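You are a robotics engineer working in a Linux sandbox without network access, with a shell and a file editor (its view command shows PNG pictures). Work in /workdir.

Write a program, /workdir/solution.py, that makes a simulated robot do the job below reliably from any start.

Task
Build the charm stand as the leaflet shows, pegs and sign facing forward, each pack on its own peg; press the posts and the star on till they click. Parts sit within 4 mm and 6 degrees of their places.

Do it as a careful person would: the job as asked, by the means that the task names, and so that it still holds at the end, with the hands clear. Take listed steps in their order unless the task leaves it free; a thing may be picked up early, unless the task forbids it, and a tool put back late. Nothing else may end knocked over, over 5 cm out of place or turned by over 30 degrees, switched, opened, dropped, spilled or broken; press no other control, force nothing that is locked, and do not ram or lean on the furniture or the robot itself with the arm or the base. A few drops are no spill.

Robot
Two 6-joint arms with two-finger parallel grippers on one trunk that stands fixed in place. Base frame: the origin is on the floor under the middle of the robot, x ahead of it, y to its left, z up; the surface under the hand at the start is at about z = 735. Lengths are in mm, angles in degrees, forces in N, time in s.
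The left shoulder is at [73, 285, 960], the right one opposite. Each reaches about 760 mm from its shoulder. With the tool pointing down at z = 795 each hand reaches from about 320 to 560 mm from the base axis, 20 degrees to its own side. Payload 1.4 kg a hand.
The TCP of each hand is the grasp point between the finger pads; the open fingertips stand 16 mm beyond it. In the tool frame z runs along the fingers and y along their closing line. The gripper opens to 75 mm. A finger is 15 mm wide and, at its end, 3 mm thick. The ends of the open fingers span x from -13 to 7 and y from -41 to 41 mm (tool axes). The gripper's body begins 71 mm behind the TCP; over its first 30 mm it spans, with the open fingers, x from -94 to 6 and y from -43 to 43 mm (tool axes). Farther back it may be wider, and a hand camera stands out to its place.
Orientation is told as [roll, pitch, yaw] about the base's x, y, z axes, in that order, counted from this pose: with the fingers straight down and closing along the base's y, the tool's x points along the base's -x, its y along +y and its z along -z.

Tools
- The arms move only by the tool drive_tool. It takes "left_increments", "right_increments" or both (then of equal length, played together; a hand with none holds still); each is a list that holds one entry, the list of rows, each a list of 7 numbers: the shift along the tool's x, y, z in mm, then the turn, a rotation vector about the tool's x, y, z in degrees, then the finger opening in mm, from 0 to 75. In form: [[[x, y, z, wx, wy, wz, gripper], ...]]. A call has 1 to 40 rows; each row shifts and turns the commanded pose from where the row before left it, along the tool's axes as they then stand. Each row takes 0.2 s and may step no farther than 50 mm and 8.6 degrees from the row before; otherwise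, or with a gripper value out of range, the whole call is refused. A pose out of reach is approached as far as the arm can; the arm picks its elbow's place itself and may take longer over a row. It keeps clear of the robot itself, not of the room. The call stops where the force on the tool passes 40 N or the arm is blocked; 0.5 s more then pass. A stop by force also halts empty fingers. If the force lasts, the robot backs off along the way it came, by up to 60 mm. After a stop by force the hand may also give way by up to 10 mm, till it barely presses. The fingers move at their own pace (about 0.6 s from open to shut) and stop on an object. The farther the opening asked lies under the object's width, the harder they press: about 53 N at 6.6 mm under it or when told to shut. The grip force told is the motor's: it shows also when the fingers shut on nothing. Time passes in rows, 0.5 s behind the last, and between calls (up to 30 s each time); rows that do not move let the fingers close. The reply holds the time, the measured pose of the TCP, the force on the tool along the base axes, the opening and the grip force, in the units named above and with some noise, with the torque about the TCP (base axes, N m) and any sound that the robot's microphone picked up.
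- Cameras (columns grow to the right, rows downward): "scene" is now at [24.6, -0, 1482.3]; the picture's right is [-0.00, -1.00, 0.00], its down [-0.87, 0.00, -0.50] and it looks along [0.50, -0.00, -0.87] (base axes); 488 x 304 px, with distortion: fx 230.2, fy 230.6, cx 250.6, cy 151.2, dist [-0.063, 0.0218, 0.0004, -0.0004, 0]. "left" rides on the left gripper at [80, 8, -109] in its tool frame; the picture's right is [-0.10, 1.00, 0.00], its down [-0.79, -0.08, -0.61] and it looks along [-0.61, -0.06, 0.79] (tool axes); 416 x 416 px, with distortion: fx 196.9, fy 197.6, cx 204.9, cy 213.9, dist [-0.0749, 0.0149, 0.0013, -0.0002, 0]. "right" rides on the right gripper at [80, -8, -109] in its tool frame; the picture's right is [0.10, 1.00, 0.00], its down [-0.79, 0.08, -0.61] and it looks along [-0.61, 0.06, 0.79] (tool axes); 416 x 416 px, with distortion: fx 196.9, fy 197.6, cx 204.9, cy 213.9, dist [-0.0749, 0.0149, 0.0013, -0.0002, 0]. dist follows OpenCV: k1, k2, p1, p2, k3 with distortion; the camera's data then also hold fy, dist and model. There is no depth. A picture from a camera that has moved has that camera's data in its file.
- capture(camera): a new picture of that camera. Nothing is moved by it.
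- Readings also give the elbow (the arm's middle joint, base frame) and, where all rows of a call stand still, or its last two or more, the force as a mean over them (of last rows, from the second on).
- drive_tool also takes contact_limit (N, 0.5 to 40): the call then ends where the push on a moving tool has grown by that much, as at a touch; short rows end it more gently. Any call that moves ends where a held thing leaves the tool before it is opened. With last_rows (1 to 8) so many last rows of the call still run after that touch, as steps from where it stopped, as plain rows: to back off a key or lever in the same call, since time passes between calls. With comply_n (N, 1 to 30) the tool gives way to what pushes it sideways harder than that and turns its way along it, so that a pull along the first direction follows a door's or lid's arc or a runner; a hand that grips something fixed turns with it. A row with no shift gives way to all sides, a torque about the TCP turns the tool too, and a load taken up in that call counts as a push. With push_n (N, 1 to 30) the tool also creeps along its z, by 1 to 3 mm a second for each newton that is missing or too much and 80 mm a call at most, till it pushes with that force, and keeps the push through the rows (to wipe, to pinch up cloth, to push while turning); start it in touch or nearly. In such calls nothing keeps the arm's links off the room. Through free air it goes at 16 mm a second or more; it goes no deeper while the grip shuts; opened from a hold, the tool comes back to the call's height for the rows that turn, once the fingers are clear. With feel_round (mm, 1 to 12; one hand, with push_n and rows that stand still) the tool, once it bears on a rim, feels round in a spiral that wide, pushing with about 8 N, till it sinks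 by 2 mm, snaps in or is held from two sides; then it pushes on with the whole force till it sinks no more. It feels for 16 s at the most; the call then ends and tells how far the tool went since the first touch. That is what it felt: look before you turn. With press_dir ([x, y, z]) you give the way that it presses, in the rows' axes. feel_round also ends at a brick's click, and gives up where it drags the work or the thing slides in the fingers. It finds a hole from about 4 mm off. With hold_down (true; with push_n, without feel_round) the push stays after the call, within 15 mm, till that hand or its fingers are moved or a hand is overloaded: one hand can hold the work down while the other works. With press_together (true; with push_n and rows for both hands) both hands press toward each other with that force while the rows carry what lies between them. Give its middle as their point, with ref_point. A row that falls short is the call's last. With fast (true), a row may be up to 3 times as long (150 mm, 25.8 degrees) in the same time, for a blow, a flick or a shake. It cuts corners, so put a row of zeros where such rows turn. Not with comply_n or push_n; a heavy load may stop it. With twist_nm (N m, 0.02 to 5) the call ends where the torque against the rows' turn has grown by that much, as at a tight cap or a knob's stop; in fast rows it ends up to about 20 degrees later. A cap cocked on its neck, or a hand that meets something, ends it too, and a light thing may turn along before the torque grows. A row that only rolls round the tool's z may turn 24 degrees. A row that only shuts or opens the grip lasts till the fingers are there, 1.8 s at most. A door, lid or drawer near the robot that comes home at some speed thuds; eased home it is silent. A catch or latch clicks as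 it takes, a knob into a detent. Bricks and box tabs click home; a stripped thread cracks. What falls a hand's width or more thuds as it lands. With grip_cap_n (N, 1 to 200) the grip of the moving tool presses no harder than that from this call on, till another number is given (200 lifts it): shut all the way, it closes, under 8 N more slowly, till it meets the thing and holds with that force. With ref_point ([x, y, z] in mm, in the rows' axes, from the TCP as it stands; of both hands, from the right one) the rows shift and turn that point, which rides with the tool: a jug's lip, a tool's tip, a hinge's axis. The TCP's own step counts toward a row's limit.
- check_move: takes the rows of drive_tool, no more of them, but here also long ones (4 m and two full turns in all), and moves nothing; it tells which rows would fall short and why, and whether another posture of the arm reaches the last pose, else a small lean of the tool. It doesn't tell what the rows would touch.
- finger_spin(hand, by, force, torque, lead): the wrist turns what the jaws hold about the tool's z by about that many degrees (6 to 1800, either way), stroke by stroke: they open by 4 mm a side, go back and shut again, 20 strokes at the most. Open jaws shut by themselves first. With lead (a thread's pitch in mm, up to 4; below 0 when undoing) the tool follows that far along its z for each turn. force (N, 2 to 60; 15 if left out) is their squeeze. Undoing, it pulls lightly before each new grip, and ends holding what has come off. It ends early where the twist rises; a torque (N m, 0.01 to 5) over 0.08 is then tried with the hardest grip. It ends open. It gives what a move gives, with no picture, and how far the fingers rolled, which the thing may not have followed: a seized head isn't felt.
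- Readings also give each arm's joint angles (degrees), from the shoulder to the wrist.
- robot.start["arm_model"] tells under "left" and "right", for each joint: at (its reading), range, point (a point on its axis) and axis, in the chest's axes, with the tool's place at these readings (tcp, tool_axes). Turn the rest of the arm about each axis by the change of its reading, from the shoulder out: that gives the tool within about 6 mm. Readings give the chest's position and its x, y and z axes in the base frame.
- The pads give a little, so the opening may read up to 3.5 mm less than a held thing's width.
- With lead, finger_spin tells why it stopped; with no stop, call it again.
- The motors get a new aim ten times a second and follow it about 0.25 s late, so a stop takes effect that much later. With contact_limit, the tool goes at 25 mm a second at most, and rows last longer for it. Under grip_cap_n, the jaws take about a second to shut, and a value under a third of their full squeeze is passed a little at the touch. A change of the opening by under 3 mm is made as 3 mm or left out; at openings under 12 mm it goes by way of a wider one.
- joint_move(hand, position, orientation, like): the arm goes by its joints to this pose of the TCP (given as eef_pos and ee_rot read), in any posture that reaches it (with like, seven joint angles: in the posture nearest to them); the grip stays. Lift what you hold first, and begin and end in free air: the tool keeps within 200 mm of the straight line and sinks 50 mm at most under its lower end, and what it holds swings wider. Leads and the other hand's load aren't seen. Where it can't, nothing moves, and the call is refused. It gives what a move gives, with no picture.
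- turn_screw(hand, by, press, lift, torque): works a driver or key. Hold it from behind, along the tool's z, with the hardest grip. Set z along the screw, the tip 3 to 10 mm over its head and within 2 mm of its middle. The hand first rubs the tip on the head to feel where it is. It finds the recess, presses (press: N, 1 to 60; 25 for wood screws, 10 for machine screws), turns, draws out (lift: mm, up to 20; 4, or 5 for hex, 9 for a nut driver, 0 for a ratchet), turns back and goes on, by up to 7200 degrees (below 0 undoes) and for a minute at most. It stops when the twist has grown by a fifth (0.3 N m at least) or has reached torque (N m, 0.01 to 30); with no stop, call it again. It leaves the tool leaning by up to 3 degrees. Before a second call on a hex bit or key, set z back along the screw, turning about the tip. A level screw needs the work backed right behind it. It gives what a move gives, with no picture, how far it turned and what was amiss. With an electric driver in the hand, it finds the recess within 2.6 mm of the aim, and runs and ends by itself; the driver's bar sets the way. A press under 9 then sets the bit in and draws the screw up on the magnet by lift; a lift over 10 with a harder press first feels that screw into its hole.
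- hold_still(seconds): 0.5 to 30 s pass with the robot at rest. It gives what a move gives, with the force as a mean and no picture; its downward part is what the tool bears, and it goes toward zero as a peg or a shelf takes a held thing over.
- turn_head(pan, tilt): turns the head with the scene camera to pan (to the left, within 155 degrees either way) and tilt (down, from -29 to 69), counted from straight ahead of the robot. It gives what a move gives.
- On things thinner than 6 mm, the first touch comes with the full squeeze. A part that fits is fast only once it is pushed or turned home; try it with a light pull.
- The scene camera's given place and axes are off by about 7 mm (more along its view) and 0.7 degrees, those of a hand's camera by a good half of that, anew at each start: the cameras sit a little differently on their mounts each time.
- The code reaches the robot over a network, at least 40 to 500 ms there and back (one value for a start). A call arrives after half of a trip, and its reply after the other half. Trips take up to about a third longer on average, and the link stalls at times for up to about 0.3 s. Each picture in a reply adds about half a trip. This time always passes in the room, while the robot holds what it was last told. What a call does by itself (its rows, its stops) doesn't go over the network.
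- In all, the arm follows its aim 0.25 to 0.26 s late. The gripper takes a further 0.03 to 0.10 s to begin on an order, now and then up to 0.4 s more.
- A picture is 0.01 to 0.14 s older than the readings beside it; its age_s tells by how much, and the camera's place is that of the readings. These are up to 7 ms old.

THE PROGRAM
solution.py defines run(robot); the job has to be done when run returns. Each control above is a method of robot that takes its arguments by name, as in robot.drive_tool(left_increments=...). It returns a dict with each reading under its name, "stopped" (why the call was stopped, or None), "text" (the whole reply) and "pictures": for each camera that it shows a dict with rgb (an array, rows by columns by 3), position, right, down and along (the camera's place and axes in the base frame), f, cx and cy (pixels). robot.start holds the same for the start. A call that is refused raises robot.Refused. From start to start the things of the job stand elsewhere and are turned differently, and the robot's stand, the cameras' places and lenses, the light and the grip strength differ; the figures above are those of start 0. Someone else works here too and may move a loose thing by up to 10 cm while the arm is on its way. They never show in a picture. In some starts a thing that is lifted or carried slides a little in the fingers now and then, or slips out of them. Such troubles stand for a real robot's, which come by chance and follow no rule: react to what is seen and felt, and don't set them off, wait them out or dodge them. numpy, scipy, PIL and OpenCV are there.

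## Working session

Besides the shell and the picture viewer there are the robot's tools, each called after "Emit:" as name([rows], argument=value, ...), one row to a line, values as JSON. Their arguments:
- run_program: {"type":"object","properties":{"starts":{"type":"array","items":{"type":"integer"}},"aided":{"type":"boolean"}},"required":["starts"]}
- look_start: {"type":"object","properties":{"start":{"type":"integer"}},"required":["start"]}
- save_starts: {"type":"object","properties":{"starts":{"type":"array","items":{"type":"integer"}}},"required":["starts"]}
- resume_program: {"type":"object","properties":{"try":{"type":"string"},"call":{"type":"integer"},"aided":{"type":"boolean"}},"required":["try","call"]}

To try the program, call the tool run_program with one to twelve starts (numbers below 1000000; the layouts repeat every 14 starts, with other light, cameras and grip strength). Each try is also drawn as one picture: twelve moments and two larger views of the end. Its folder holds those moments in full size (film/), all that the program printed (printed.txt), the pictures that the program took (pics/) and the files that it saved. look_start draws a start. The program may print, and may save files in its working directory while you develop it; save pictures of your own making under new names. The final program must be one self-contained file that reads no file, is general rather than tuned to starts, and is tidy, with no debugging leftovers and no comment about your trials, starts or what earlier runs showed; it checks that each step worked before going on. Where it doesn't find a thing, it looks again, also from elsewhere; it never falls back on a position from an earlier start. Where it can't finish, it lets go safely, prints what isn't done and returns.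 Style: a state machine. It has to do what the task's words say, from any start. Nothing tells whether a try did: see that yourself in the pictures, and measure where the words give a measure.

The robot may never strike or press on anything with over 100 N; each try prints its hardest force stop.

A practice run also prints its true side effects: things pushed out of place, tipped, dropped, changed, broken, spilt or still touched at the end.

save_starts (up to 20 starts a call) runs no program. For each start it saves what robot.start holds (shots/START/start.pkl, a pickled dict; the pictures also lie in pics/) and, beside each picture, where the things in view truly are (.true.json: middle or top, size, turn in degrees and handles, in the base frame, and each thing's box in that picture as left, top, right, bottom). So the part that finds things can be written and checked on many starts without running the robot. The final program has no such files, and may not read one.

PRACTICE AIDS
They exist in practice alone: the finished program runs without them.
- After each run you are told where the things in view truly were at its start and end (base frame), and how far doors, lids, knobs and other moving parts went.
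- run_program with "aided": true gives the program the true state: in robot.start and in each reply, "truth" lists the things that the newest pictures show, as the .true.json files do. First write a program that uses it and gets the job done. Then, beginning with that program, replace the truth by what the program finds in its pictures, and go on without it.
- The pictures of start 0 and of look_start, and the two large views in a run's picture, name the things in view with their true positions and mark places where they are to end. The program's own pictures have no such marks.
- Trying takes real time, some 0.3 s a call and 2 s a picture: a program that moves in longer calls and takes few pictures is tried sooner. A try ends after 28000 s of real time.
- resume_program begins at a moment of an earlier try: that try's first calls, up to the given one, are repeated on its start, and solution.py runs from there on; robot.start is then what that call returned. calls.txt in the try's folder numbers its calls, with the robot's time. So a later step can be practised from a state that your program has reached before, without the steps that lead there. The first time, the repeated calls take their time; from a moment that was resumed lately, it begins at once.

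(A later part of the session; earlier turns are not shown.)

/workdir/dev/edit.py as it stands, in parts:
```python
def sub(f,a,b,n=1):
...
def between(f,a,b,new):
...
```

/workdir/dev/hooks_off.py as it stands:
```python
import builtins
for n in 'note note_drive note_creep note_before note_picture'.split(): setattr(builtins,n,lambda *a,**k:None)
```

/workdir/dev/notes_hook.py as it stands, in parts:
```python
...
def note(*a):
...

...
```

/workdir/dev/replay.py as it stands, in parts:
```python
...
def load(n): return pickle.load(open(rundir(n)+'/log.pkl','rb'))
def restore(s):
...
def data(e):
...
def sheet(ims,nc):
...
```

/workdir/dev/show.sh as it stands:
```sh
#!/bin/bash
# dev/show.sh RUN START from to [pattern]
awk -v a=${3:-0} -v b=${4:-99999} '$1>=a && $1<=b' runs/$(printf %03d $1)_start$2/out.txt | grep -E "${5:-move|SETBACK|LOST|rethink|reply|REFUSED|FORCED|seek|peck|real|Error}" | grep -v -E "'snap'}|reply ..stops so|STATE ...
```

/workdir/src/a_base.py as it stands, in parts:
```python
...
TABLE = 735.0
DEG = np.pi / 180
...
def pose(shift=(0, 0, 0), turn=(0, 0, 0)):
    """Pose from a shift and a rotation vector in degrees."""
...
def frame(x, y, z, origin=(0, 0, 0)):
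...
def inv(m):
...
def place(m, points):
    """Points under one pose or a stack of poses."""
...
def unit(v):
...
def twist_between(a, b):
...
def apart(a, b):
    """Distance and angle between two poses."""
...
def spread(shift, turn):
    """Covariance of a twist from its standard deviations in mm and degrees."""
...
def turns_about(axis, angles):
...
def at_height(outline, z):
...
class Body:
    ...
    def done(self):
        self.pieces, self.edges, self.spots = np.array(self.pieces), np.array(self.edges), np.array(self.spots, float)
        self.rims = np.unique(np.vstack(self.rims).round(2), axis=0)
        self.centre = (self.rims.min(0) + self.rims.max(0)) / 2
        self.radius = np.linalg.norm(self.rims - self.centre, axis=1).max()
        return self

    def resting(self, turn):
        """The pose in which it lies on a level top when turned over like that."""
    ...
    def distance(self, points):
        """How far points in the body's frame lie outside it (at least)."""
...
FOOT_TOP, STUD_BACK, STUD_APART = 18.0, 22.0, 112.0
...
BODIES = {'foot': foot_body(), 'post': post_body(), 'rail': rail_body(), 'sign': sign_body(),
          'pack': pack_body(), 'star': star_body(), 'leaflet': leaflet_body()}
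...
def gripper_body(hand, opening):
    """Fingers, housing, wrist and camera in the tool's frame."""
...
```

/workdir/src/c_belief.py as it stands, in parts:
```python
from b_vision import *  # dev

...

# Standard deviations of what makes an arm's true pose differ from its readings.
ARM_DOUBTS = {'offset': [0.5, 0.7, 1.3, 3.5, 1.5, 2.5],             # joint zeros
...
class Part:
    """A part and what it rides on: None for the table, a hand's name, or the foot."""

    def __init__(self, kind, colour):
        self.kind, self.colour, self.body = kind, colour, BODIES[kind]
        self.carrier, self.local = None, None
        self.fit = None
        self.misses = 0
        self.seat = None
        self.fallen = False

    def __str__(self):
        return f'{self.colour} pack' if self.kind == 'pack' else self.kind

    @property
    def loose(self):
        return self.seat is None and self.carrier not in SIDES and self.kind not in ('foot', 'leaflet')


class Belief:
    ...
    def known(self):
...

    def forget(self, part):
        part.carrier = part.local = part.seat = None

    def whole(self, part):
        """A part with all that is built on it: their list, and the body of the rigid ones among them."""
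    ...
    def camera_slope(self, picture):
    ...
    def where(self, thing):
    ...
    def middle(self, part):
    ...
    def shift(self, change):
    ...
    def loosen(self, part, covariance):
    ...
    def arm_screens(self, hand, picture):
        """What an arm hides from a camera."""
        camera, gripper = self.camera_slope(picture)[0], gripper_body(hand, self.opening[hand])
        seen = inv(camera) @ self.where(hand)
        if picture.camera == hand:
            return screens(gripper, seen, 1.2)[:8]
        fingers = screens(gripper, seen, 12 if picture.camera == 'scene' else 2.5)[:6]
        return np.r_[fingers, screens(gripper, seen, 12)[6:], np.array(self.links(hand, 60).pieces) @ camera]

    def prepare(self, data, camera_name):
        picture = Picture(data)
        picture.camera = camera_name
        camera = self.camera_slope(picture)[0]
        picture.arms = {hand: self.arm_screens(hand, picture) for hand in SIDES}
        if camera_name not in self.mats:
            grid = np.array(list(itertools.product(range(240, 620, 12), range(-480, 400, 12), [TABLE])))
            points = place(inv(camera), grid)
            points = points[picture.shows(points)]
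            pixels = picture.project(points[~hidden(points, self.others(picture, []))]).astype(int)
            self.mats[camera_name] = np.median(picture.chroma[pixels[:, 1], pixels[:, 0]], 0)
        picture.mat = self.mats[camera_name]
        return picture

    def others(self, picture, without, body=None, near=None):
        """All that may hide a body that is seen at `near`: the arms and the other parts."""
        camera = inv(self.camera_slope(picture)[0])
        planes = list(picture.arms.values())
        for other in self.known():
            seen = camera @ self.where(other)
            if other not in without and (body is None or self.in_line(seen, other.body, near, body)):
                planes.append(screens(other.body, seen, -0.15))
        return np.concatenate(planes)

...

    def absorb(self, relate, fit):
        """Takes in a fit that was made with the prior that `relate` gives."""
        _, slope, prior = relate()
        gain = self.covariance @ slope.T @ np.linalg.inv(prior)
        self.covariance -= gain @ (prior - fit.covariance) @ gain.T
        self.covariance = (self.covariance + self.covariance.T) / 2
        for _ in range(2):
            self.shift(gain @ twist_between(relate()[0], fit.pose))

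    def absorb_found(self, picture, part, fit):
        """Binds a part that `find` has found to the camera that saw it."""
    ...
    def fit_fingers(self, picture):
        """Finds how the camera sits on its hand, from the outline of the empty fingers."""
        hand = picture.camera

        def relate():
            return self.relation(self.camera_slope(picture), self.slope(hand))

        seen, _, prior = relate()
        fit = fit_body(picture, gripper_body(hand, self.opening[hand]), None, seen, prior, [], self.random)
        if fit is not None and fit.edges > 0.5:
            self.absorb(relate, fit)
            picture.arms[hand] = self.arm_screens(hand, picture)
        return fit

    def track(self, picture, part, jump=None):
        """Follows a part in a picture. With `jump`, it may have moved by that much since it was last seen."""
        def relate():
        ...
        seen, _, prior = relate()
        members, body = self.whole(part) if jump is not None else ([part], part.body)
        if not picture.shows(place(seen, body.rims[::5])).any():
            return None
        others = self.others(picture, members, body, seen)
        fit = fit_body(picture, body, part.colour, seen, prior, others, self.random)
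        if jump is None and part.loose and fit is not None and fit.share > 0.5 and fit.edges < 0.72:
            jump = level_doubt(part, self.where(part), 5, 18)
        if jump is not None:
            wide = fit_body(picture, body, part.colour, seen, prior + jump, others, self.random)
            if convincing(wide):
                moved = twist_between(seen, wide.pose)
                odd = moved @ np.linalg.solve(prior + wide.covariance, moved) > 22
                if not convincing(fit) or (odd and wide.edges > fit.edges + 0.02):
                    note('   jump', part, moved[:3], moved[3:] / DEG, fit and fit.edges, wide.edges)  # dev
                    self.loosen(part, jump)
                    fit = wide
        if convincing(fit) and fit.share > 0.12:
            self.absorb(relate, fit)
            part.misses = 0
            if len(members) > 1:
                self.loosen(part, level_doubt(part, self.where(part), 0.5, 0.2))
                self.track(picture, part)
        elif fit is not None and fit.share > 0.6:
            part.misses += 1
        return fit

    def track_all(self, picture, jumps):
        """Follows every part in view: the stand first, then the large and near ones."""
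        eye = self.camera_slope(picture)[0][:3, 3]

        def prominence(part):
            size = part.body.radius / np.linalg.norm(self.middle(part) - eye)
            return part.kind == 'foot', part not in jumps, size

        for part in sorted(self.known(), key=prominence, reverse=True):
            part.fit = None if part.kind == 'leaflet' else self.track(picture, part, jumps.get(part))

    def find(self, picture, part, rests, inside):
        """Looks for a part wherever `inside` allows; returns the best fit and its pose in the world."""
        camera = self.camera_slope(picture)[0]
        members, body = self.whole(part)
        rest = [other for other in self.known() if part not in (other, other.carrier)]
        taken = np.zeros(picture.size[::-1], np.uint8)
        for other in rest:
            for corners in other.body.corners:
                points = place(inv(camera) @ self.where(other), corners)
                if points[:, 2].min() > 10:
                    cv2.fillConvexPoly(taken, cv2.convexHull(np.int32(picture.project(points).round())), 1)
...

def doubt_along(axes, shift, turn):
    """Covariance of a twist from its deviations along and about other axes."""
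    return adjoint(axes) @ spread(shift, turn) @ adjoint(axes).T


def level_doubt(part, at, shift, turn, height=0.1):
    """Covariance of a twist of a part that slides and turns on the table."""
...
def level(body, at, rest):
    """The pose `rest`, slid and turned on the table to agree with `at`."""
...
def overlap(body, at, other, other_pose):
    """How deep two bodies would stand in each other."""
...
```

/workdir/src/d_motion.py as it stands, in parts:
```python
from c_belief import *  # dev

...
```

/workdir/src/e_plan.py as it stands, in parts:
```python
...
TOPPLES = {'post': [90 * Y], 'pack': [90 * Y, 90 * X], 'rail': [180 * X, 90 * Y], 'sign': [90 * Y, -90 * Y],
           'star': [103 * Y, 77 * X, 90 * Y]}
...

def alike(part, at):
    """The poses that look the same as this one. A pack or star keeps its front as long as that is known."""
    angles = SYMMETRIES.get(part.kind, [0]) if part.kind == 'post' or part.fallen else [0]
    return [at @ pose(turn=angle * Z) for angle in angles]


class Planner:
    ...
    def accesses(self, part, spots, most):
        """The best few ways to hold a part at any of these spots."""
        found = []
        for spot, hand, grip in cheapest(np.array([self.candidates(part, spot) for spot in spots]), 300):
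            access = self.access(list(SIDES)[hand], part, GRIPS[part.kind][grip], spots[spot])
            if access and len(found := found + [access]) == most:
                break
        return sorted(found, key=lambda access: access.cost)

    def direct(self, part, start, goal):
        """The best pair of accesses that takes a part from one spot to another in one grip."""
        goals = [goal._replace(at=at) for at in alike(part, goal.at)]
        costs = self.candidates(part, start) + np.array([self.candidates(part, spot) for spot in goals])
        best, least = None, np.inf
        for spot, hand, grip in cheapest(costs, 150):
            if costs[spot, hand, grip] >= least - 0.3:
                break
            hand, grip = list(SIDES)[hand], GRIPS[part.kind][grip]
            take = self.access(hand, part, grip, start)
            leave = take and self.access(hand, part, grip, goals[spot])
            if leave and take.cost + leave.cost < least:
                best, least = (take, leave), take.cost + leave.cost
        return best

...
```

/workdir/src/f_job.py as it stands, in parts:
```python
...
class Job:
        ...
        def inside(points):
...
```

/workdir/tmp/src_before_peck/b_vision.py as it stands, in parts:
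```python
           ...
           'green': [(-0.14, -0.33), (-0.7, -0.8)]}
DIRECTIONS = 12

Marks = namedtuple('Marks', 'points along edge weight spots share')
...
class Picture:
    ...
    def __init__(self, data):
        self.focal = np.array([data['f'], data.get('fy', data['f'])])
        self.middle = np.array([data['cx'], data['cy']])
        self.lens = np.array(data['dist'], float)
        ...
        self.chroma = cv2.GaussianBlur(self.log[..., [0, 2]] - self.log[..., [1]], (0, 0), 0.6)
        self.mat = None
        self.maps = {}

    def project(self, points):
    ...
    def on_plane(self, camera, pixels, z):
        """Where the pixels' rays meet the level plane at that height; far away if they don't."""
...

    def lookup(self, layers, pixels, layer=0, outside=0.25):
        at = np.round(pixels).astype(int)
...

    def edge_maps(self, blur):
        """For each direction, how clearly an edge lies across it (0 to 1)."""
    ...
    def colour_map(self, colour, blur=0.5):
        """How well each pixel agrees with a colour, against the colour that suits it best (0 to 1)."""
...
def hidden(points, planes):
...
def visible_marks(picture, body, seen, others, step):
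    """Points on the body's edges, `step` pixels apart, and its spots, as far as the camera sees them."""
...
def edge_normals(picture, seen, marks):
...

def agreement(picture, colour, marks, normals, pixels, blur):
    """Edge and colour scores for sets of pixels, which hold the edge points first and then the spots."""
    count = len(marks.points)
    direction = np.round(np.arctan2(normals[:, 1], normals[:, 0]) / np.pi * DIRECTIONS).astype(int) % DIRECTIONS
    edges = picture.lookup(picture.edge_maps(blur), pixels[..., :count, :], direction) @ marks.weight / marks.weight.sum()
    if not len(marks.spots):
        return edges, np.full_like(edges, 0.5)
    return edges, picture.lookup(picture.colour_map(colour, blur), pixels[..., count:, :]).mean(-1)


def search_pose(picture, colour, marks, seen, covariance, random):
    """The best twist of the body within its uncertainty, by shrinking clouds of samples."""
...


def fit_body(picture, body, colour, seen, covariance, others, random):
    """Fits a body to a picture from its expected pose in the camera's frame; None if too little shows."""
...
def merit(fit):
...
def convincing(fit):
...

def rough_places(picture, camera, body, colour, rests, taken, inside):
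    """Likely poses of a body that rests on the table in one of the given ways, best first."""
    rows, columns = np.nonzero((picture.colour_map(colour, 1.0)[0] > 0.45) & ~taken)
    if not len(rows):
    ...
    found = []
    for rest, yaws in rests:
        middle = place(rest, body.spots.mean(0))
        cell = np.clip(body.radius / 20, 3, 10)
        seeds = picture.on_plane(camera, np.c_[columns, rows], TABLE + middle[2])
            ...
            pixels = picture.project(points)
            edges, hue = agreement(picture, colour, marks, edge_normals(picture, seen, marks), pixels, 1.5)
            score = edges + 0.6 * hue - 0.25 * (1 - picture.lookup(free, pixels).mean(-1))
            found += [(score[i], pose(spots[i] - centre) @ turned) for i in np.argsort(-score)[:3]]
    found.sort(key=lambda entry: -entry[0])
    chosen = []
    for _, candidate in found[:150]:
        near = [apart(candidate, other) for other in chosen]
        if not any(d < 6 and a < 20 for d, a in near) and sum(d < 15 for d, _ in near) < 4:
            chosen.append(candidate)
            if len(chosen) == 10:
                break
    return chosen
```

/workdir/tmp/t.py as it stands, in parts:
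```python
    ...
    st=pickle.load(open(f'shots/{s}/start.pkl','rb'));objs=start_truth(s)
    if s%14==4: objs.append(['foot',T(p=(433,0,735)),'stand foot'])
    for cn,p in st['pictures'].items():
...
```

```bash
cd /workdir && cat dev/edit.py && cp -r src tmp/src_020 && cat > tmp/e1.py <<'E'
import sys;sys.path.insert(0,'dev')
from edit import *
sub('b_vision','''def rough_places(picture, camera, body, colour, rests, taken, inside):
    """Likely poses of a body that rests on the table in one of the given ways, best first."""
''','''def rough_places(picture, body, colour, rests, taken, inside, most):
    """Likely poses of a body that rests on the table in one of the given ways, best first."""
    camera = picture.pose
''')
sub('b_vision','''    for _, candidate in found[:150]:
        near = [apart(candidate, other) for other in chosen]
        if not any(d < 6 and a < 20 for d, a in near) and sum(d < 15 for d, _ in near) < 4:
            chosen.append(candidate)
            if len(chosen) == 10:
                break
''','''    for _, candidate in found[:15 * most]:
        near = [apart(*(at @ pose(body.centre) for at in (candidate, other))) for other in chosen]
        if not any(d < 6 and a < 20 for d, a in near) and sum(d < 15 for d, _ in near) < most - 6:
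            chosen.append(candidate)
            if len(chosen) == most:
                break
''')
sub('b_vision','''        self.mat = None
''','''        self.camera = self.pose = self.arms = self.mat = None  # the belief fills these in
''')
sub('c_belief','''        self.seat = None
        self.fallen = False
''','''        self.seat = None
        self.fallen = False
        self.last = None  # its pose when it was lost
''')
sub('c_belief','''    def forget(self, part):
        part.carrier''','''    def forget(self, part):
        part.last = self.where(part)
        part.carrier''')
sub('c_belief','''    @property
    def loose(self):''','''    def plain(self, fit):
        """Whether a fit leaves no doubt. The gold star shows poorly against wood."""
        return convincing(fit) and fit.edges > (0.45 if self.kind == 'star' else 0.58)

    @property
    def loose(self):''')
sub('c_belief','''        camera, gripper = self.camera_slope(picture)[0], gripper_body(hand, self.opening[hand])
''','''        camera, gripper = picture.pose, gripper_body(hand, self.opening[hand])
''')
sub('c_belief','''        camera = self.camera_slope(picture)[0]
        picture.arms =''','''        camera = picture.pose = self.camera_slope(picture)[0]
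        picture.arms =''')
sub('c_belief','''        camera = inv(self.camera_slope(picture)[0])
        planes''','''        camera = inv(picture.pose)
        planes''')
sub('c_belief','''    def absorb(self, relate, fit):''','''    def absorb(self, picture, relate, fit):''')
sub('c_belief','''            self.shift(gain @ twist_between(relate()[0], fit.pose))
''','''            self.shift(gain @ twist_between(relate()[0], fit.pose))
        picture.pose = self.camera_slope(picture)[0]
''')
sub('c_belief','''            self.absorb(relate, fit)
            picture.arms''','''            self.absorb(picture, relate, fit)
            picture.arms''')
between('c_belief','''        if jump is not None:
            wide''','''def doubt_along''','''        if jump is not None:
            wide = fit_body(picture, body, part.colour, seen, prior + jump, others, self.random)
            if part.plain(wide) or convincing(wide) and part is self.parts[0]:
                moved = twist_between(seen, wide.pose)
                odd = moved @ np.linalg.solve(prior + wide.covariance, moved) > 22
                if not convincing(fit) or (odd and wide.edges > fit.edges + 0.02):
                    note('   jump', part, moved[:3], moved[3:] / DEG, fit and fit.edges, wide.edges)  # dev
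                    self.loosen(part, jump)
                    fit = wide
        if convincing(fit) and fit.share > 0.12:
            self.absorb(picture, relate, fit)
            if len(members) > 1:
                self.loosen(part, level_doubt(part, self.where(part), 0.5, 0.2))
                self.track(picture, part)
        return fit

    def track_all(self, picture, jumps):
        """Follows every part in view: the stand first, then the large and near ones."""
        def prominence(part):
            size = part.body.radius / np.linalg.norm(self.middle(part) - picture.pose[:3, 3])
            return part.kind == 'foot', part not in jumps, size

        for part in sorted(self.known(), key=prominence, reverse=True):
            part.fit = None if part.kind == 'leaflet' else self.track(picture, part, jumps.get(part))

    def besides(self, part):
        return [other for other in self.known() if part not in (other, other.carrier)]

    def guesses(self, picture, part, rests, inside, most, covered):
        """Rough poses of a part wherever `inside` allows, save where the picture shows the parts in `covered`."""
        camera = inv(picture.pose)
        taken = np.zeros(picture.size[::-1], np.uint8)
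        for other in covered:
            for corners in other.body.corners:
                points = place(camera @ self.where(other), corners)
                if points[:, 2].min() > 10:
                    cv2.fillConvexPoly(taken, cv2.convexHull(np.int32(picture.project(points).round())), 1)

        def open_to_view(points):
            keep = inside(points)
            keep[keep] = ~hidden(place(camera, points[keep]), np.concatenate(list(picture.arms.values())))
            return keep

        return rough_places(picture, self.whole(part)[1], part.colour, rests, taken > 0, open_to_view, most)

    def fit_at(self, picture, part, at, covariance):
        """Fits a part, with all that is built on it, near a pose in the world."""
        body, seen = self.whole(part)[1], inv(picture.pose) @ at
        others = self.others(picture, set(self.parts) - set(self.besides(part)), body, seen)
        return fit_body(picture, body, part.colour, seen, covariance, others, self.random)

    def clashes(self, part, at):
        return any(overlap(part.body, at, other.body, self.where(other)) > 6 for other in self.besides(part))

    def find(self, picture, part, yaws, inside):
        """Looks for a part that stands on the table; returns the best fit and its pose in the world."""
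        def worth(fit):
            return merit(fit) - (0.25 * (1 - fit.share) if fit else 0)

        best = None, None
        for rough in self.guesses(picture, part, [(np.eye(4), yaws)], inside, 10, self.besides(part)):
            if part.kind == 'leaflet' or not self.clashes(part, rough):
                fit = self.fit_at(picture, part, rough, level_doubt(part, rough, 3, 6, 1.5))
                if fit is not None and fit.share > 0.35 and worth(fit) > worth(best[0]):
                    best = fit, level(part.body, picture.pose @ fit.pose, rough)
        return best

    def leads(self, picture, part, rests, inside):
        """Poses, with their covariances, in which one picture may show a part that lies anyhow, even on the foot."""
        raised = [(pose(FOOT_TOP * Z) @ rest, yaws) for rest, yaws in rests]
        leads = []
        for at in self.guesses(picture, part, raised, inside, 20, [other for other in self.besides(part) if other.kind != 'foot']):
            centre = place(at, part.body.centre)
            sight = unit(centre - picture.pose[:3, 3])
            aside = unit(np.cross(sight, Z))
            covariance = doubt_along(inv(at) @ frame(aside, np.cross(sight, aside), sight, centre), (3, 3, 16), 9)
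            for _ in range(2):
                fit = self.fit_at(picture, part, at, covariance)
                at = picture.pose @ fit.pose if fit else at
            if convincing(fit):
                leads.append((at, 5 * fit.covariance + spread(1, 1.5)))
        return leads

    def locate(self, part, pictures, leads):
        """The pose from among the leads that all pictures agree on best, with its fits."""
        best, most = (None, []), 0
        for at, covariance in leads:
            fits = {}
            for picture in pictures * 2:
                fit = fits[picture] = self.fit_at(picture, part, at, covariance)
                if convincing(fit):
                    at, covariance = picture.pose @ fit.pose, fit.covariance + spread(0.4, 0.4)
            fits = [fit for fit in fits.values() if fit]
            worth = sum(fit.share ** 0.5 * (merit(fit) - 0.7) for fit in fits)
            note('   lead', place(at, part.body.centre), at[2, :3], worth, *[(fit.edges, fit.colour, fit.share) for fit in fits]) if DEBUG else 0  # dev
            if worth > most and place(at, part.body.rims)[:, 2].min() > TABLE - 8 and not self.clashes(part, at):
                best, most = (at, fits), worth
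        return best


''')
sub('c_belief','''# Standard deviations of what''','''DEBUG = False  # dev
# Standard deviations of what''')
sub('e_plan','''def alike(part, at):''','''def ways_to_lie(kind):
    """Poses in which a part may lie or lean, each with the yaws to try."""
    body, turns = BODIES[kind], [0 * Z, *TOPPLES.get(kind, [])]
    for index in range(64 if kind in TOPPLES else 0):
        height = 1 - (index + 0.5) / 32
        up = turns_about(Z, [137.5 * index])[0] @ (np.sqrt(1 - height ** 2), 0, height)
        repeated = up[0] < 0 and kind != 'rail' or up[1] < 0 and kind == 'post'
        if not repeated and abs(up[1]) * body.radius < 45:
            turns.append(unit(np.cross(up, Z)) * np.arccos(height) / DEG)
    return [(body.resting(turn), range(0, 360, 8 if body.radius > 100 else 15)) for turn in turns]


def alike(part, at):''')
E
python3 tmp/e1.py && cat > tmp/t6.py <<'E'
"""offline locate: run:start colour/kind calls"""
import sys,time;sys.path.insert(0,'dev')
from replay import *
import c_belief
def test(run,name,calls,dbg=False):
    L={e['call']:e for e in load(run) if e['kind']=='pic'}
    pics=[];leads=[];ims=[]
    for c in calls:
        B=restore(L[c]['after']);d=data(L[c]);pic=B.prepare(d,L[c]['camera']);pic.rgb=d['rgb'];pics.append(pic)
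    T=[t for c in calls for t in L[c]['truth'] if name in t['name']][-1];tc=np.array(T['centre'])
    cand=[p for p in B.parts if name in str(p)]
    part=next((p for p in cand if p.local is None),None) or min(cand,key=lambda p:np.linalg.norm(B.middle(p)-tc))
    if part.local is not None: B.forget(part)
    for i,pic in enumerate(pics):
        t=time.time();leads+=B.leads(pic,part,ways_to_lie(part.kind),lambda p:np.linalg.norm((p-tc)[:,:2],axis=1)<170);t1=time.time()
        if dbg and i==len(pics)-1:
            c_belief.DEBUG=True;c_belief.note=lambda *a:print(*[np.round(x,2) if not isinstance(x,str) else x for x in a])
        at,fits=B.locate(part,pics[:i+1],leads);c_belief.DEBUG=False
        print(run,name,calls[i],len(leads),'%.1f+%.1fs'%(t1-t,time.time()-t1),at is not None and (place(at,part.body.centre)-tc,round(np.degrees(np.arccos(at[2,2]))),T['tilt']),' '.join('%d/%d/%d'%(f.edges*100,f.colour*100,f.share*100) for f in fits))
    if at is None: return []
    for pic in pics:
        k=3;im=cv2.resize(np.ascontiguousarray(pic.rgb[:,:,::-1]),None,fx=k,fy=k,interpolation=cv2.INTER_CUBIC)
        seen=inv(pic.pose)@at;m=visible_marks(pic,part.body,seen,B.others(pic,[part],part.body,seen),2)
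        for u in pic.project(place(seen,m.points)):
            x,y=np.round((u+.5)*k-.5).astype(int);im[y:y+2,x:x+2]=(0,255,0)
        x,y=(pic.project(place(seen,part.body.centre))*k).astype(int);im=cv2.copyMakeBorder(im,120,120,120,120,0)[max(y,0):y+240,max(x,0):x+240]
        ims.append(im if pic.camera=='scene' else im[::-1,::-1])
    return ims
if __name__=='__main__':
    ims=[]
    for a in eval(sys.argv[1]): ims+=test(*a)
    sheet(ims,6)
E
python3 tmp/t6.py "[('20:6','red',[207,272,277]),('20:6','pink',[272,274,395]),('20:3','red',[210,351,353]),('20:4','red',[243,264,288])]"
```

```text
def sub(f,a,b,n=1):
    f='/workdir/src/'+f+'.py' if '/' not in f else f
    s=open(f).read(); assert s.count(a)>=1,(f,a[:60]); assert n!=1 or s.count(a)==1,(f,a[:60],s.count(a)); open(f,'w').write(s.replace(a,b))
def between(f,a,b,new):
    f='/workdir/src/'+f+'.py' if '/' not in f else f
    s=open(f).read(); assert s.count(a)==1,(a,s.count(a)); i=s.index(a); j=s.index(b,i+1); open(f,'w').write(s[:i]+new+s[j:])
20:6 red 207 20 5.7+0.8s (array([ 4.99,  6.26, -1.27]), 93, 90) 83/99/96
20:6 red 272 40 5.5+3.2s (array([ 3.69,  6.57, -0.04]), 91, 90) 84/99/100 93/95/100
20:6 red 277 60 4.9+6.8s (array([ 3.51,  6.52, -0.03]), 91, 90) 84/99/100 93/95/100 84/97/79
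20:6 pink 272 19 3.5+0.8s (array([24.14, -9.36, -8.91]), 98, 51) 90/83/14
20:6 pink 274 39 4.0+3.1s (array([ 23.04,   4.72, -13.31]), 129, 51) 75/94/30 86/99/83
20:6 pink 395 59 6.6+8.7s (array([ 6.2 ,  7.03, -0.36]), 51, 51) 87/50/14 82/98/76 86/100/100
20:3 red 210 20 3.9+0.8s (array([-22.69,   4.5 ,   7.48]), 27, 0) 74/68/63
20:3 red 351 20 0.1+1.1s (array([-21.55,   2.93,   6.22]), 25, 0) 74/68/60 49/1/53
20:3 red 353 40 4.4+4.0s (array([-17.37,   0.68,   2.87]), 25, 0) 77/47/56 66/5/48 81/81/56
20:4 red 243 19 3.2+0.7s (array([21.5 ,  5.63,  8.78]), 138, 90) 87/99/80
20:4 red 264 39 5.8+4.2s (array([ 6.22, -0.66,  0.47]), 89, 90) 82/51/48 78/89/80
20:4 red 288 54 2.3+7.2s (array([ 7.43, -0.28,  0.65]), 81, 90) 75/98/50 73/91/83 76/50/22
```

View /workdir/tmp/a.png

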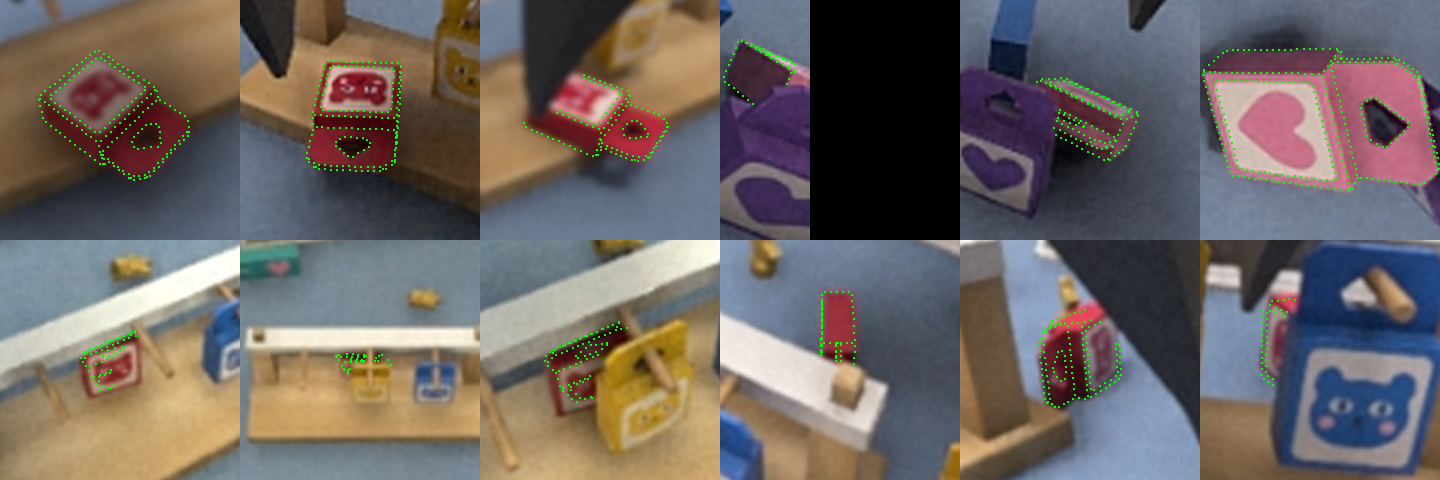

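```bash
cd /workdir && cat > tmp/e2.py <<'E'
import sys;sys.path.insert(0,'dev')
from edit import *
sub('b_vision','''    def lookup(self,''','''    def covered(self, things):
        """A mask of the pixels that bodies at their poses in the world take up."""
        mask = np.zeros(self.size[::-1], np.uint8)
        for body, at in things:
            for corners in body.corners:
                points = place(inv(self.pose) @ at, corners)
                if points[:, 2].min() > 10:
                    cv2.fillConvexPoly(mask, cv2.convexHull(np.int32(self.project(points).round())), 1)
        return mask > 0

    def lookup(self,''')
between('b_vision','''def agreement(picture''','''def search_pose''','''def agreement(picture, colour, marks, normals, pixels, blur, taken=None):
    """Edge and colour scores for sets of pixels, which hold the edge points first and then the spots.

    Pixels in the mask `taken` speak neither for nor against.
    """
    count = len(marks.points)
    direction = np.round(np.arctan2(normals[:, 1], normals[:, 0]) / np.pi * DIRECTIONS).astype(int) % DIRECTIONS
    edges = picture.lookup(picture.edge_maps(blur), pixels[..., :count, :], direction)
    hues = picture.lookup(picture.colour_map(colour, blur), pixels[..., count:, :]) if len(marks.spots) else 0 * edges + 0.5
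    if taken is not None:
        unknown = picture.lookup(taken[None], pixels, outside=False)
        edges[unknown[..., :count]] = 0.3
        hues[unknown[..., -hues.shape[-1]:]] = 0.4
    return edges @ marks.weight / marks.weight.sum(), hues.mean(-1)


''')
between('b_vision','''    rows, columns = np.nonzero((picture.colour_map''','''    found = []''','''    shown = (picture.colour_map(colour, 1.0)[0] > 0.45) & ~taken
    rows, columns = np.nonzero(shown | taken & (cv2.blur(np.float32(shown), (41, 41)) > 0.03))
    if not len(rows):
        return []
''')
sub('b_vision','''            edges, hue = agreement(picture, colour, marks, edge_normals(picture, seen, marks), pixels, 1.5)
            score = edges + 0.6 * hue - 0.25 * (1 - picture.lookup(free, pixels).mean(-1))
''','''            edges, hue = agreement(picture, colour, marks, edge_normals(picture, seen, marks), pixels, 1.5, taken)
            score = edges + 0.6 * hue
''')
sub('b_vision','''        middle = place(rest, body.spots.mean(0))
''','''        middle = place(rest, body.spots.mean(0))
''')
between('c_belief','''    def guesses(self''','''    def fit_at''','''    def guesses(self, picture, part, rests, inside, most, taken):
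        """Rough poses of a part wherever `inside` allows."""
        def open_to_view(points):
            keep = inside(points)
            keep[keep] = ~hidden(place(inv(picture.pose), points[keep]), np.concatenate(list(picture.arms.values())))
            return keep

        return rough_places(picture, self.whole(part)[1], part.colour, rests, taken, open_to_view, most)

    def taken(self, picture, part, with_foot):
        return picture.covered((other.body, self.where(other)) for other in self.besides(part) if with_foot or other.kind != 'foot')

''')
sub('c_belief',"inside, 10, self.besides(part)):","inside, 10, self.taken(picture, part, True)):")
sub('c_belief',"inside, 20, [other for other in self.besides(part) if other.kind != 'foot']):","inside, 20, self.taken(picture, part, False)):")
between('c_belief','''        best, most = (None, []), 0
''','''def doubt_along''','''        found = []
        for at, covariance in leads:
            fits = {}
            for picture in pictures * 2:
                fit = fits[picture] = self.fit_at(picture, part, at, covariance)
                if convincing(fit):
                    at, covariance = picture.pose @ fit.pose, fit.covariance + spread(0.4, 0.4)
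            if place(at, part.body.rims)[:, 2].min() > TABLE - 8 and not self.clashes(part, at):
                found.append((at, [fit for fit in fits.values() if fit]))
        if not found:
            return None, []
        worth = np.array([sum(fit.share ** 0.5 * (merit(fit) - 0.7) for fit in fits) for _, fits in found], float)
        for picture in pictures:
            unexplained = picture.colour_map(part.colour)[0] * ~self.taken(picture, part, part.colour == 'wood')
            masks = [picture.covered([(part.body, at)]) for at, _ in found]
            worth += np.array([unexplained[mask].sum() for mask in masks]) / (np.mean([mask.sum() for mask in masks]) + 50)
        for i in np.argsort(-worth)[:6 * DEBUG]: note('   lead', place(found[i][0], part.body.centre), found[i][0][2, :3], worth[i], *[(fit.edges, fit.colour, fit.share) for fit in found[i][1]])  # dev
        return found[worth.argmax()]


''')
E
python3 tmp/e2.py && python3 tmp/t6.py "[('20:6','red',[207,272,277]),('20:6','pink',[272,274,395]),('20:3','red',[210,351,353],1),('20:4','red',[243,264,288])]"
```

```text
20:6 red 207 20 6.4+0.8s (array([ 5.03,  6.25, -1.32]), 93, 90) 83/99/96
20:6 red 272 40 7.6+3.2s (array([3.64, 6.54, 0.02]), 91, 90) 84/99/100 93/95/100
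20:6 red 277 60 6.7+7.3s (array([ 3.52,  6.54, -0.04]), 91, 90) 84/99/100 93/95/100 84/97/79
20:6 pink 272 20 4.4+0.8s (array([ 2.49, 22.75,  7.59]), 129, 51) 86/100/32
20:6 pink 274 40 7.6+3.4s (array([4.8 , 4.75, 5.15]), 35, 51) 72/50/8 69/99/85
20:6 pink 395 60 8.4+9.4s (array([ 6.21,  7.  , -0.36]), 52, 51) 87/50/14 82/98/76 86/100/100
20:3 red 210 19 10.0+0.6s (array([-26.12,  11.93,   9.47]), 46, 0) 59/73/76
20:3 red 351 19 0.1+1.0s (array([-13.69,   5.61,   0.22]), 144, 0) 68/41/69 51/9/29
   lead [444.26  16.02 789.54] [ 0.58  0.04 -0.82] 0.74 [0.69 0.41 0.69] [0.45 0.09 0.25] [0.7  0.72 0.67]
   lead [435.3   13.14 799.28] [ 0.38 -0.27  0.88] 0.64 [0.73 0.58 0.59] [0.48 0.02 0.56] [0.69 0.51 0.57]
   lead [443.93  12.22 790.08] [ 0.63 -0.38  0.68] 0.63 [0.63 0.65 0.52] [0.39 0.   0.43] [0.68 0.77 0.47]
   lead [441.84  15.14 786.86] [ 0.47  0.07 -0.88] 0.63 [0.67 0.42 0.57] [0.47 0.02 0.57] [0.69 0.49 0.56]
   lead [447.12  11.84 790.36] [ 0.6  -0.34  0.72] 0.62 [0.58 0.59 0.51] [0.51 0.02 0.4 ] [0.65 0.79 0.51]
   lead [435.44  21.21 794.54] [0.71 0.16 0.69] 0.55 [0.6  0.73 0.71] [0.42 0.   0.53] [0.52 0.56 0.68]
20:3 red 353 39 11.3+3.5s (array([-15.74,   6.02,   3.54]), 145, 0) 68/41/69 45/9/25 69/72/67
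20:4 red 243 19 5.7+0.8s (array([22.89,  5.55,  7.61]), 138, 90) 90/99/80
20:4 red 264 39 9.8+4.1s (array([ 6.21, -0.66,  0.46]), 89, 90) 83/51/48 78/89/80
20:4 red 288 53 2.4+9.6s (array([ 6.73, -0.01,  0.38]), 90, 90) 83/51/48 77/89/80 92/50/20
```

```bash
cd /workdir && cat > tmp/t7.py <<'E'
import sys,time;sys.path.insert(0,'dev')
from replay import *
L={e['call']:e for e in load('20:3') if e['kind']=='pic'}
for c in (210,353):
    B=restore(L[c]['after']);d=data(L[c]);pic=B.prepare(d,L[c]['camera'])
    part=next(p for p in B.parts if p.colour=='red')
    if part.local is not None: B.forget(part)
    T={t['name']:t for t in L[c]['truth']};off=B.where(B.parts[0])[:3,3]-np.array(T['stand foot']['centre'])+16*Z
    t=T['red bear pack'];print(t,off)
    at=pose(np.array(t['centre'])+off,(t['yaw']+90)*Z)@pose(turn=t['tilt']*Y)@pose(-part.body.centre)
    f=B.fit_at(pic,part,at,spread(2,5));at=pic.pose@f.pose;print(f[2:],place(at,part.body.centre),at[2,:3],B.clashes(part,at))
    taken=B.taken(pic,part,False)
    def sc(at):
        seen=inv(pic.pose)@at;m=visible_marks(pic,part.body,seen,[],4);px=pic.project(place(seen,np.r_[m.points,m.spots]))
        return np.array(agreement(pic,'red',m,edge_normals(pic,seen,m),px,1.5,taken))
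    print('true',sc(at))
    for g in B.guesses(pic,part,[(pose(FOOT_TOP*Z)@r,y) for r,y in ways_to_lie('pack')],lambda p:np.linalg.norm((p-at[:3,3])[:,:2],axis=1)<170,20,taken)[::4]: print(sc(g),place(g,part.body.centre),g[2,:3])
E
python3 tmp/t7.py
```

```text
{'name': 'red bear pack', 'centre': [465.0, 9.0, 787.0], 'size': [40.0, 18.0, 66.0], 'yaw': -99.0, 'tilt': 9, 'foot_top_z': [753.0, 821.0]} [-10.02   2.24  -0.04]
(np.float64(0.8235100618378172), np.float32(0.3787486), np.float64(0.5503315793432464)) [452.48  12.15 787.14] [-0.09 -0.01  1.  ] False
true [0.61 0.39]
[0.78 0.66] [445.05  16.76 778.56] [ 0.68  0.03 -0.73]
[0.66 0.55] [442.05  18.81 786.71] [ 0.16  0.07 -0.98]
[0.62 0.57] [438.67  19.67 787.62] [0.64 0.23 0.73]
[0.59 0.6 ] [442.99  18.16 774.02] [ 0.83 -0.26 -0.48]
[0.52 0.61] [447.98  23.02 769.05] [ 0.91  0.24 -0.33]
{'name': 'red bear pack', 'centre': [460.0, 10.0, 786.0], 'size': [40.0, 18.0, 66.0], 'yaw': -99.0, 'tilt': 0, 'foot_top_z': [753.0, 819.0]} [-9.56  2.39 -0.16]
(np.float64(0.8278009085587275), np.float32(0.64328855), np.float64(0.4286908174146951)) [450.38  12.54 786.56] [0.05 0.01 1.  ] False
true [0.56 0.45]
[0.64 0.68] [450.86  11.64 778.56] [ 0.68  0.03 -0.73]
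[0.57 0.72] [462.56  12.88 782.78] [ 0.8  -0.18  0.58]
[0.52 0.71] [465.61  -5.44 775.22] [ 0.54 -0.84  0.02]
[0.56 0.68] [456.02  29.6  786.26] [0.67 0.56 0.48]
[0.54 0.68] [463.42  28.79 782.02] [ 0.35  0.84 -0.42]
```

```bash
cd /workdir && cat > tmp/e3.py <<'E'
import sys;sys.path.insert(0,'dev')
from edit import *
between('e_plan','def ways_to_lie','def alike','''def ways_to_lie(kind):
    """Poses in which a part may lie flat, and others in which it may lean, each with the yaws to try."""
    body, leans = BODIES[kind], []
    for index in range(64 if kind in TOPPLES else 0):
        height = 1 - (index + 0.5) / 32
        up = turns_about(Z, [137.5 * index])[0] @ (np.sqrt(1 - height ** 2), 0, height)
        repeated = up[0] < 0 and kind != 'rail' or up[1] < 0 and kind == 'post'
        if not repeated and abs(up[1]) * body.radius < 45:
            leans.append(unit(np.cross(up, Z)) * np.arccos(height) / DEG)
    yaws = range(0, 360, 8 if body.radius > 100 else 12)
    return [[(body.resting(turn), yaws) for turn in turns] for turns in ([0 * Z, *TOPPLES.get(kind, [])], leans)]


''')
sub('c_belief',"raised, inside, 20,","raised, inside, 14,")
sub('b_vision',"< most - 6:","< most - 6:")
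sub('tmp/t6.py',"leads+=B.leads(pic,part,ways_to_lie(part.kind),lambda p:np.linalg.norm((p-tc)[:,:2],axis=1)<170)","leads+=[l for r in ways_to_lie(part.kind) for l in B.leads(pic,part,r,lambda p:np.linalg.norm((p-tc)[:,:2],axis=1)<170)]")
E
python3 tmp/e3.py && python3 tmp/t6.py "[('20:6','pink',[272,274,395]),('20:3','red',[210,353],1),('20:4','red',[243,264]),('20:3','star',[44,46]),('20:3','rail',[340,342])]"; W=150 dev/show.sh 20 8 0 9999 "DROP|seek" | sed -n 17,40p
```

```text
20:6 pink 272 26 5.6+1.1s (array([13.71, 11.86, -5.79]), 122, 51) 68/94/27
20:6 pink 274 54 8.6+4.8s (array([ 15.91,  10.87, -12.23]), 108, 51) 86/99/33 64/99/67
20:6 pink 395 82 10.8+12.9s (array([ 6.2 ,  7.02, -0.36]), 51, 51) 88/50/14 82/98/76 86/100/100
20:3 red 210 28 12.3+0.8s (array([-11.01, -10.91, -24.8 ]), 83, 0) 79/99/26
   lead [447.99   0.19 761.71] [-1.    0.03  0.06] 0.9 [0.76 1.   0.27] [0.77 0.77 0.28]
   lead [451.62  12.84 778.58] [ 0.76  0.17 -0.63] 0.86 [0.74 0.4  0.6 ] [0.78 0.71 0.53]
   lead [430.67  17.41 804.33] [ 0.4  -0.22  0.89] 0.77 [0.73 0.67 0.64] [0.65 0.51 0.63]
   lead [443.24  10.65 785.91] [-0.38  0.16  0.91] 0.77 [0.78 0.6  0.56] [0.68 0.53 0.54]
   lead [464.     4.3  771.57] [-0.94  0.16  0.29] 0.74 [0.8  0.65 0.39] [0.71 0.6  0.37]
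   lead [455.55   6.23 775.14] [-0.94 -0.15  0.32] 0.72 [0.77 0.57 0.35] [0.69 0.73 0.33]
20:3 red 353 56 14.0+3.5s (array([-12.01,  -9.81, -24.29]), 87, 0) 76/99/26 76/77/27
20:4 red 243 28 6.9+1.0s (array([ 0.89, -1.67, 33.21]), 138, 90) 87/99/74
20:4 red 264 56 11.8+4.7s (array([ 6.27, -0.6 ,  0.39]), 89, 90) 82/51/48 78/89/80
20:3 star 44 22 11.9+0.4s (array([-18.83,   3.06,  18.62]), 24, 102) 81/99/100
20:3 star 46 44 29.6+1.9s (array([-9.65,  2.61, -0.26]), 98, 102) 75/95/100 93/96/100
20:3 rail 340 28 9.9+1.2s (array([-9.73,  3.11, -3.08]), 1, 0) 83/99/100
20:3 rail 342 56 14.7+6.2s (array([-11.66,   2.37,  -0.3 ]), 1, 0) 83/99/100 90/100/100
160 FORCED DROP [509.9 -301.1 899.4]
165 seek blue pack (0.82 0.60 1.00) [544.2 -410.3 744 ]/-2
167 seek blue pack (0.94 0.52 1.00) [541.9 -409.5 744 ]/-4
176 FORCED DROP [425.6 13.4 881.8]
181 seek red pack (0.89 0.44 1.00) [435.8 -29.4 744 ]/-157
183 seek red pack (0.77 0.93 1.00) [439.3 -24.7 744 ]/-154
434 seek blue pack None None
486 seek yellow pack (0.32 0.70 0.62) [410.8 -198.3 735 ]/46
486 seek pink pack (0.22 0.31 1.00) [458.8 -328 735 ]/-89
486 seek purple pack (0.32 0.07 0.90) [507.6 -206.7 735 ]/-22
617 seek foot (0.35 0.74 0.68) [489.5 -194.9 735 ]/3
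617 seek red pack None None
620 seek foot (0.12 0.67 0.81) [442.3 -177.7 735 ]/32
622 seek foot (0.35 0.49 1.00) [450.1 -213.1 735 ]/57
622 seek red pack (0.78 0.75 1.00) [355.6 -193.7 735 ]/-87
622 seek yellow pack (0.82 0.94 1.00) [417.6 -194.7 735 ]/-91
622 seek blue pack (0.75 0.27 0.79) [435 -193.1 755 ]/83
622 seek pink pack (0.70 1.00 1.00) [417.9 -269.5 735 ]/11
622 seek purple pack (0.62 0.84 0.69) [550.7 -248.4 735 ]/-11
624 seek foot None None
624 seek red pack (0.72 0.99 0.58) [304.1 -181.7 755 ]/95
624 seek yellow pack (0.76 0.86 1.00) [418 -180 735]/-89
624 seek blue pack (0.71 0.72 0.66) [451 -185.7 755 ]/96
624 seek pink pack (0.81 0.99 1.00) [418.4 -269.2 735 ]/7
```

```bash
cd /workdir && cat > tmp/e4.py <<'E'
import sys;sys.path.insert(0,'dev')
from edit import *
between('b_vision','''def agreement(picture''','''def search_pose''','''def agreement(picture, colour, marks, normals, pixels, blur):
    """Edge and colour scores for sets of pixels, which hold the edge points first and then the spots."""
    count = len(marks.points)
    direction = np.round(np.arctan2(normals[:, 1], normals[:, 0]) / np.pi * DIRECTIONS).astype(int) % DIRECTIONS
    edges = picture.lookup(picture.edge_maps(blur), pixels[..., :count, :], direction) @ marks.weight / marks.weight.sum()
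    if not len(marks.spots):
        return edges, np.full_like(edges, 0.5)
    return edges, picture.lookup(picture.colour_map(colour, blur), pixels[..., count:, :]).mean(-1)


''')
between('b_vision','''    shown = (picture.colour_map''','''    found.sort''','''    shown = (picture.colour_map(colour, 1.0)[0] > 0.45) & ~taken
    shown = cv2.morphologyEx(np.uint8(shown), cv2.MORPH_CLOSE, np.ones((9, 9))) & ~taken
    rows, columns = np.nonzero(shown | taken & (cv2.blur(np.float32(shown), (41, 41)) > 0.03))
    if not len(rows):
        return []
    found = []
    for rest, yaws in rests:
        middle = place(rest, body.spots.mean(0))
        cell = np.clip(body.radius / 20, 3, 10)
        seeds = picture.on_plane(camera, np.c_[columns, rows], TABLE + middle[2])
        seeds = np.unique(np.round(seeds[inside(seeds), :2] / cell), axis=0) * cell
        tiles = np.unique(seeds // 150, axis=0, return_inverse=True)[1].ravel()
        for tile, yaw in itertools.product(np.unique(tiles), yaws):
            spots = at_height(seeds[tiles == tile], TABLE)
            centre = spots.mean(0)
            turned = pose(centre, yaw * Z) @ pose(-middle * (1, 1, 0)) @ rest
            seen = inv(camera) @ turned
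            size = picture.focal[0] * body.radius / np.linalg.norm(seen[:3, 3])
            marks = visible_marks(picture, body, seen, [], max(size / 6, 2.5))
            if marks.weight.sum() < 4:
                continue
            points = place(seen, np.r_[marks.points, marks.spots, body.filling]) + ((spots - centre) @ camera[:3, :3])[:, None]
            pixels, filling = np.split(picture.project(points), [-len(body.filling)], 1)
            edges, hue = agreement(picture, colour, marks, edge_normals(picture, seen, marks), pixels, 1.5)
            spill = 1 - picture.lookup((shown | taken)[None], filling, outside=1).mean(-1)
            score = edges + HUE * hue + FILL * picture.lookup(shown[None], filling).mean(-1) - SPILL * spill
            found += [(score[i], pose(spots[i] - centre) @ turned) for i in np.argsort(-score)[:3]]
''')
sub('b_vision','DIRECTIONS = 12','DIRECTIONS = 12\nHUE, FILL, SPILL = 0.2, 0.5, 0.5')
sub('a_base','''        self.radius = np''','''        points = np.random.default_rng(0).uniform(self.rims.min(0), self.rims.max(0), (400, 3))
        self.filling = points[self.distance(points) < 0][:50]
        self.radius = np''')
E
python3 tmp/e4.py; cat > tmp/t7.py <<'E'
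import sys,time;sys.path.insert(0,'dev')
from replay import *
import b_vision
for run,name,cs in (('20:3','red',(210,353)),('20:6','pink',(274,395)),('20:4','red',(243,264)),('20:6','red',(207,277))):
  L={e['call']:e for e in load(run) if e['kind']=='pic'}
  for c in cs:
    B=restore(L[c]['after']);d=data(L[c]);pic=B.prepare(d,L[c]['camera'])
    part=next(p for p in B.parts if p.colour==name)
    if part.local is not None: B.forget(part)
    T={t['name'].split()[0]:t for t in L[c]['truth']};off=B.where(B.parts[0])[:3,3]-np.array(T['stand']['centre'])+16*Z
    t=T[name];tc=np.array(t['centre'])+off;taken=B.taken(pic,part,False);out=[]
    for b_vision.HUE,b_vision.FILL,b_vision.SPILL in ((.6,0,0),(.2,.5,.5),(0,1,1),(0,.5,1)):
        G=B.guesses(pic,part,[(pose(FOOT_TOP*Z)@r,y) for r,y in ways_to_lie('pack')[t['tilt']==51]],lambda p:np.linalg.norm((p-tc)[:,:2],axis=1)<170,14,taken)
        sight=unit(tc-pic.pose[:3,3])
        out.append([i for i,g in enumerate(G) if np.linalg.norm(np.cross(place(g,part.body.centre)-tc,sight))<5 and abs(np.degrees(np.arccos(g[2,2]))-t['tilt'])<16])
    print(run,c,out)
E
python3 tmp/t7.py
```

```text
20:3 210 [[], [0, 3, 4, 5, 7], [0, 2, 6, 7, 10], [0, 1, 4, 6, 10, 11]]
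20:3 353 [[], [7], [8], []]
20:6 274 [[], [2, 5, 12, 13], [5, 6], [7, 8]]
20:6 395 [[0], [0, 11], [6, 12], [2, 8]]
20:4 243 [[], [7], [1, 9], [2, 7, 12]]
20:4 264 [[1, 3, 13], [0, 9, 10], [0], [2]]
20:6 207 [[0, 1, 4, 9, 10], [0, 1, 2, 3, 9], [0, 1, 2], [0, 1, 2, 6]]
20:6 277 [[0, 1, 2, 3, 4, 5, 7, 9], [0, 1, 2, 7], [0, 2, 3, 6, 7], [0, 3, 6, 8]]
```

```bash
cd /workdir && cat > tmp/e5.py <<'E'
import sys;sys.path.insert(0,'dev')
from edit import *
sub('b_vision','\nHUE, FILL, SPILL = 0.2, 0.5, 0.5','')
sub('b_vision','''edges + HUE * hue + FILL * picture.lookup(shown[None], filling).mean(-1) - SPILL * spill''','''edges + 0.2 * hue + 0.5 * (picture.lookup(shown[None], filling).mean(-1) - spill)''')
sub('b_vision','''    """Likely poses of a body that rests on the table in one of the given ways, best first."""''','''    """Likely poses of a body that rests on the table in one of the given ways, best first.

    Other things, which may hide some of it, show in the mask `taken`.
    """''')
E
python3 tmp/e5.py; ls tmp/*.py; head -30 tmp/t4.py; python3 tmp/t6.py "[('20:6','pink',[272,274,395]),('20:3','red',[210,353]),('20:4','red',[243,264])]"
```

```text
tmp/e1.py
tmp/e2.py
tmp/e3.py
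tmp/e4.py
tmp/e5.py
tmp/exp.py
tmp/f_job_old.py
tmp/fing.py
tmp/fing2.py
tmp/fing3.py
tmp/g1.py
tmp/j1.py
tmp/j2.py
tmp/j3.py
tmp/j4.py
tmp/k1.py
tmp/k2.py
tmp/k3.py
tmp/k4.py
tmp/k5.py
tmp/k6.py
tmp/k7.py
tmp/play.py
tmp/rect.py
tmp/s1.py
tmp/t.py
tmp/t1.py
tmp/t2.py
tmp/t3.py
tmp/t4.py
tmp/t4b.py
tmp/t5.py
tmp/t6.py
tmp/t7.py
tmp/x1.py
tmp/x2.py
tmp/x3.py
tmp/x4.py
tmp/x5.py
tmp/x6.py
"""offline planner test on the true layouts"""
import sys;sys.path[:0]=['/workdir/src','/workdir/dev']
import hooks_off
from f_job import *
import pickle,time,vis0,kin,json
np.set_printoptions(precision=0,suppress=True,linewidth=170)
def layout(s):
    seen={}
    for k in range(s,34,14):
        for c in ['scene','left','right']:
            for t in json.load(open(f'/workdir/shots/{k}/pics/000_{c}.true.json'))['things']: seen[t['name'],tuple(t['centre'])]=t
    out=[]
    for o in vis0.truth_objs([seen[k] for k in sorted(seen)]):
        if not any(np.linalg.norm(o[1][:3,3]-p[1][:3,3])<5 for p in out): out.append(o)
    return out
def desc(a):
    t=a.at@a.grip.tool;r=kin.to_rpy(t[:3,:3]);return '%s w%d p%d y%d c%.1f'%(a.hand[0],a.grip.width,-r[1],r[2],a.cost)
class R:
    def __init__(s,k): s.start=pickle.load(open(f'/workdir/shots/{k}/start.pkl','rb'))
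def mkjob(s):
    J=Job(R(s));B=J.belief
    for h in SIDES: B.read(h,inverse(h,PARKED[h])[0],75)
    for k,M,n in layout(s):
        p=[p for p in J.parts if p.local is None and p.kind==k and (k!='pack' or p.colour in n)]
        if p: B.put(p[0],None,M,np.eye(6))
    return J
def play(J,verbose=True,routes=True,until=None):
    B=J.belief;out=[]
    while J.plan()==J.reach:
        p,seat,take,leave=J.move;h=take.hand
20:6 pink 272 27 5.6+1.0s (array([-0.83, 24.19,  8.9 ]), 131, 51) 74/99/39
20:6 pink 274 54 10.8+4.5s (array([ 22.01,   1.72, -12.4 ]), 127, 51) 59/99/24 77/97/84
20:6 pink 395 82 11.7+11.9s (array([ 6.21,  6.99, -0.33]), 51, 51) 87/50/14 82/98/76 86/100/100
20:3 red 210 25 13.6+0.7s (array([-14.22,  -9.21, -19.88]), 84, 0) 76/99/40
20:3 red 353 50 15.3+3.1s (array([-18.92,   1.99,   5.11]), 26, 0) 80/42/62 81/84/59
20:4 red 243 28 7.4+1.0s (array([17.06,  1.19, 13.87]), 34, 90) 71/92/85
20:4 red 264 56 13.5+5.3s (array([ 6.28, -0.63,  0.42]), 89, 90) 83/51/48 78/89/80
```

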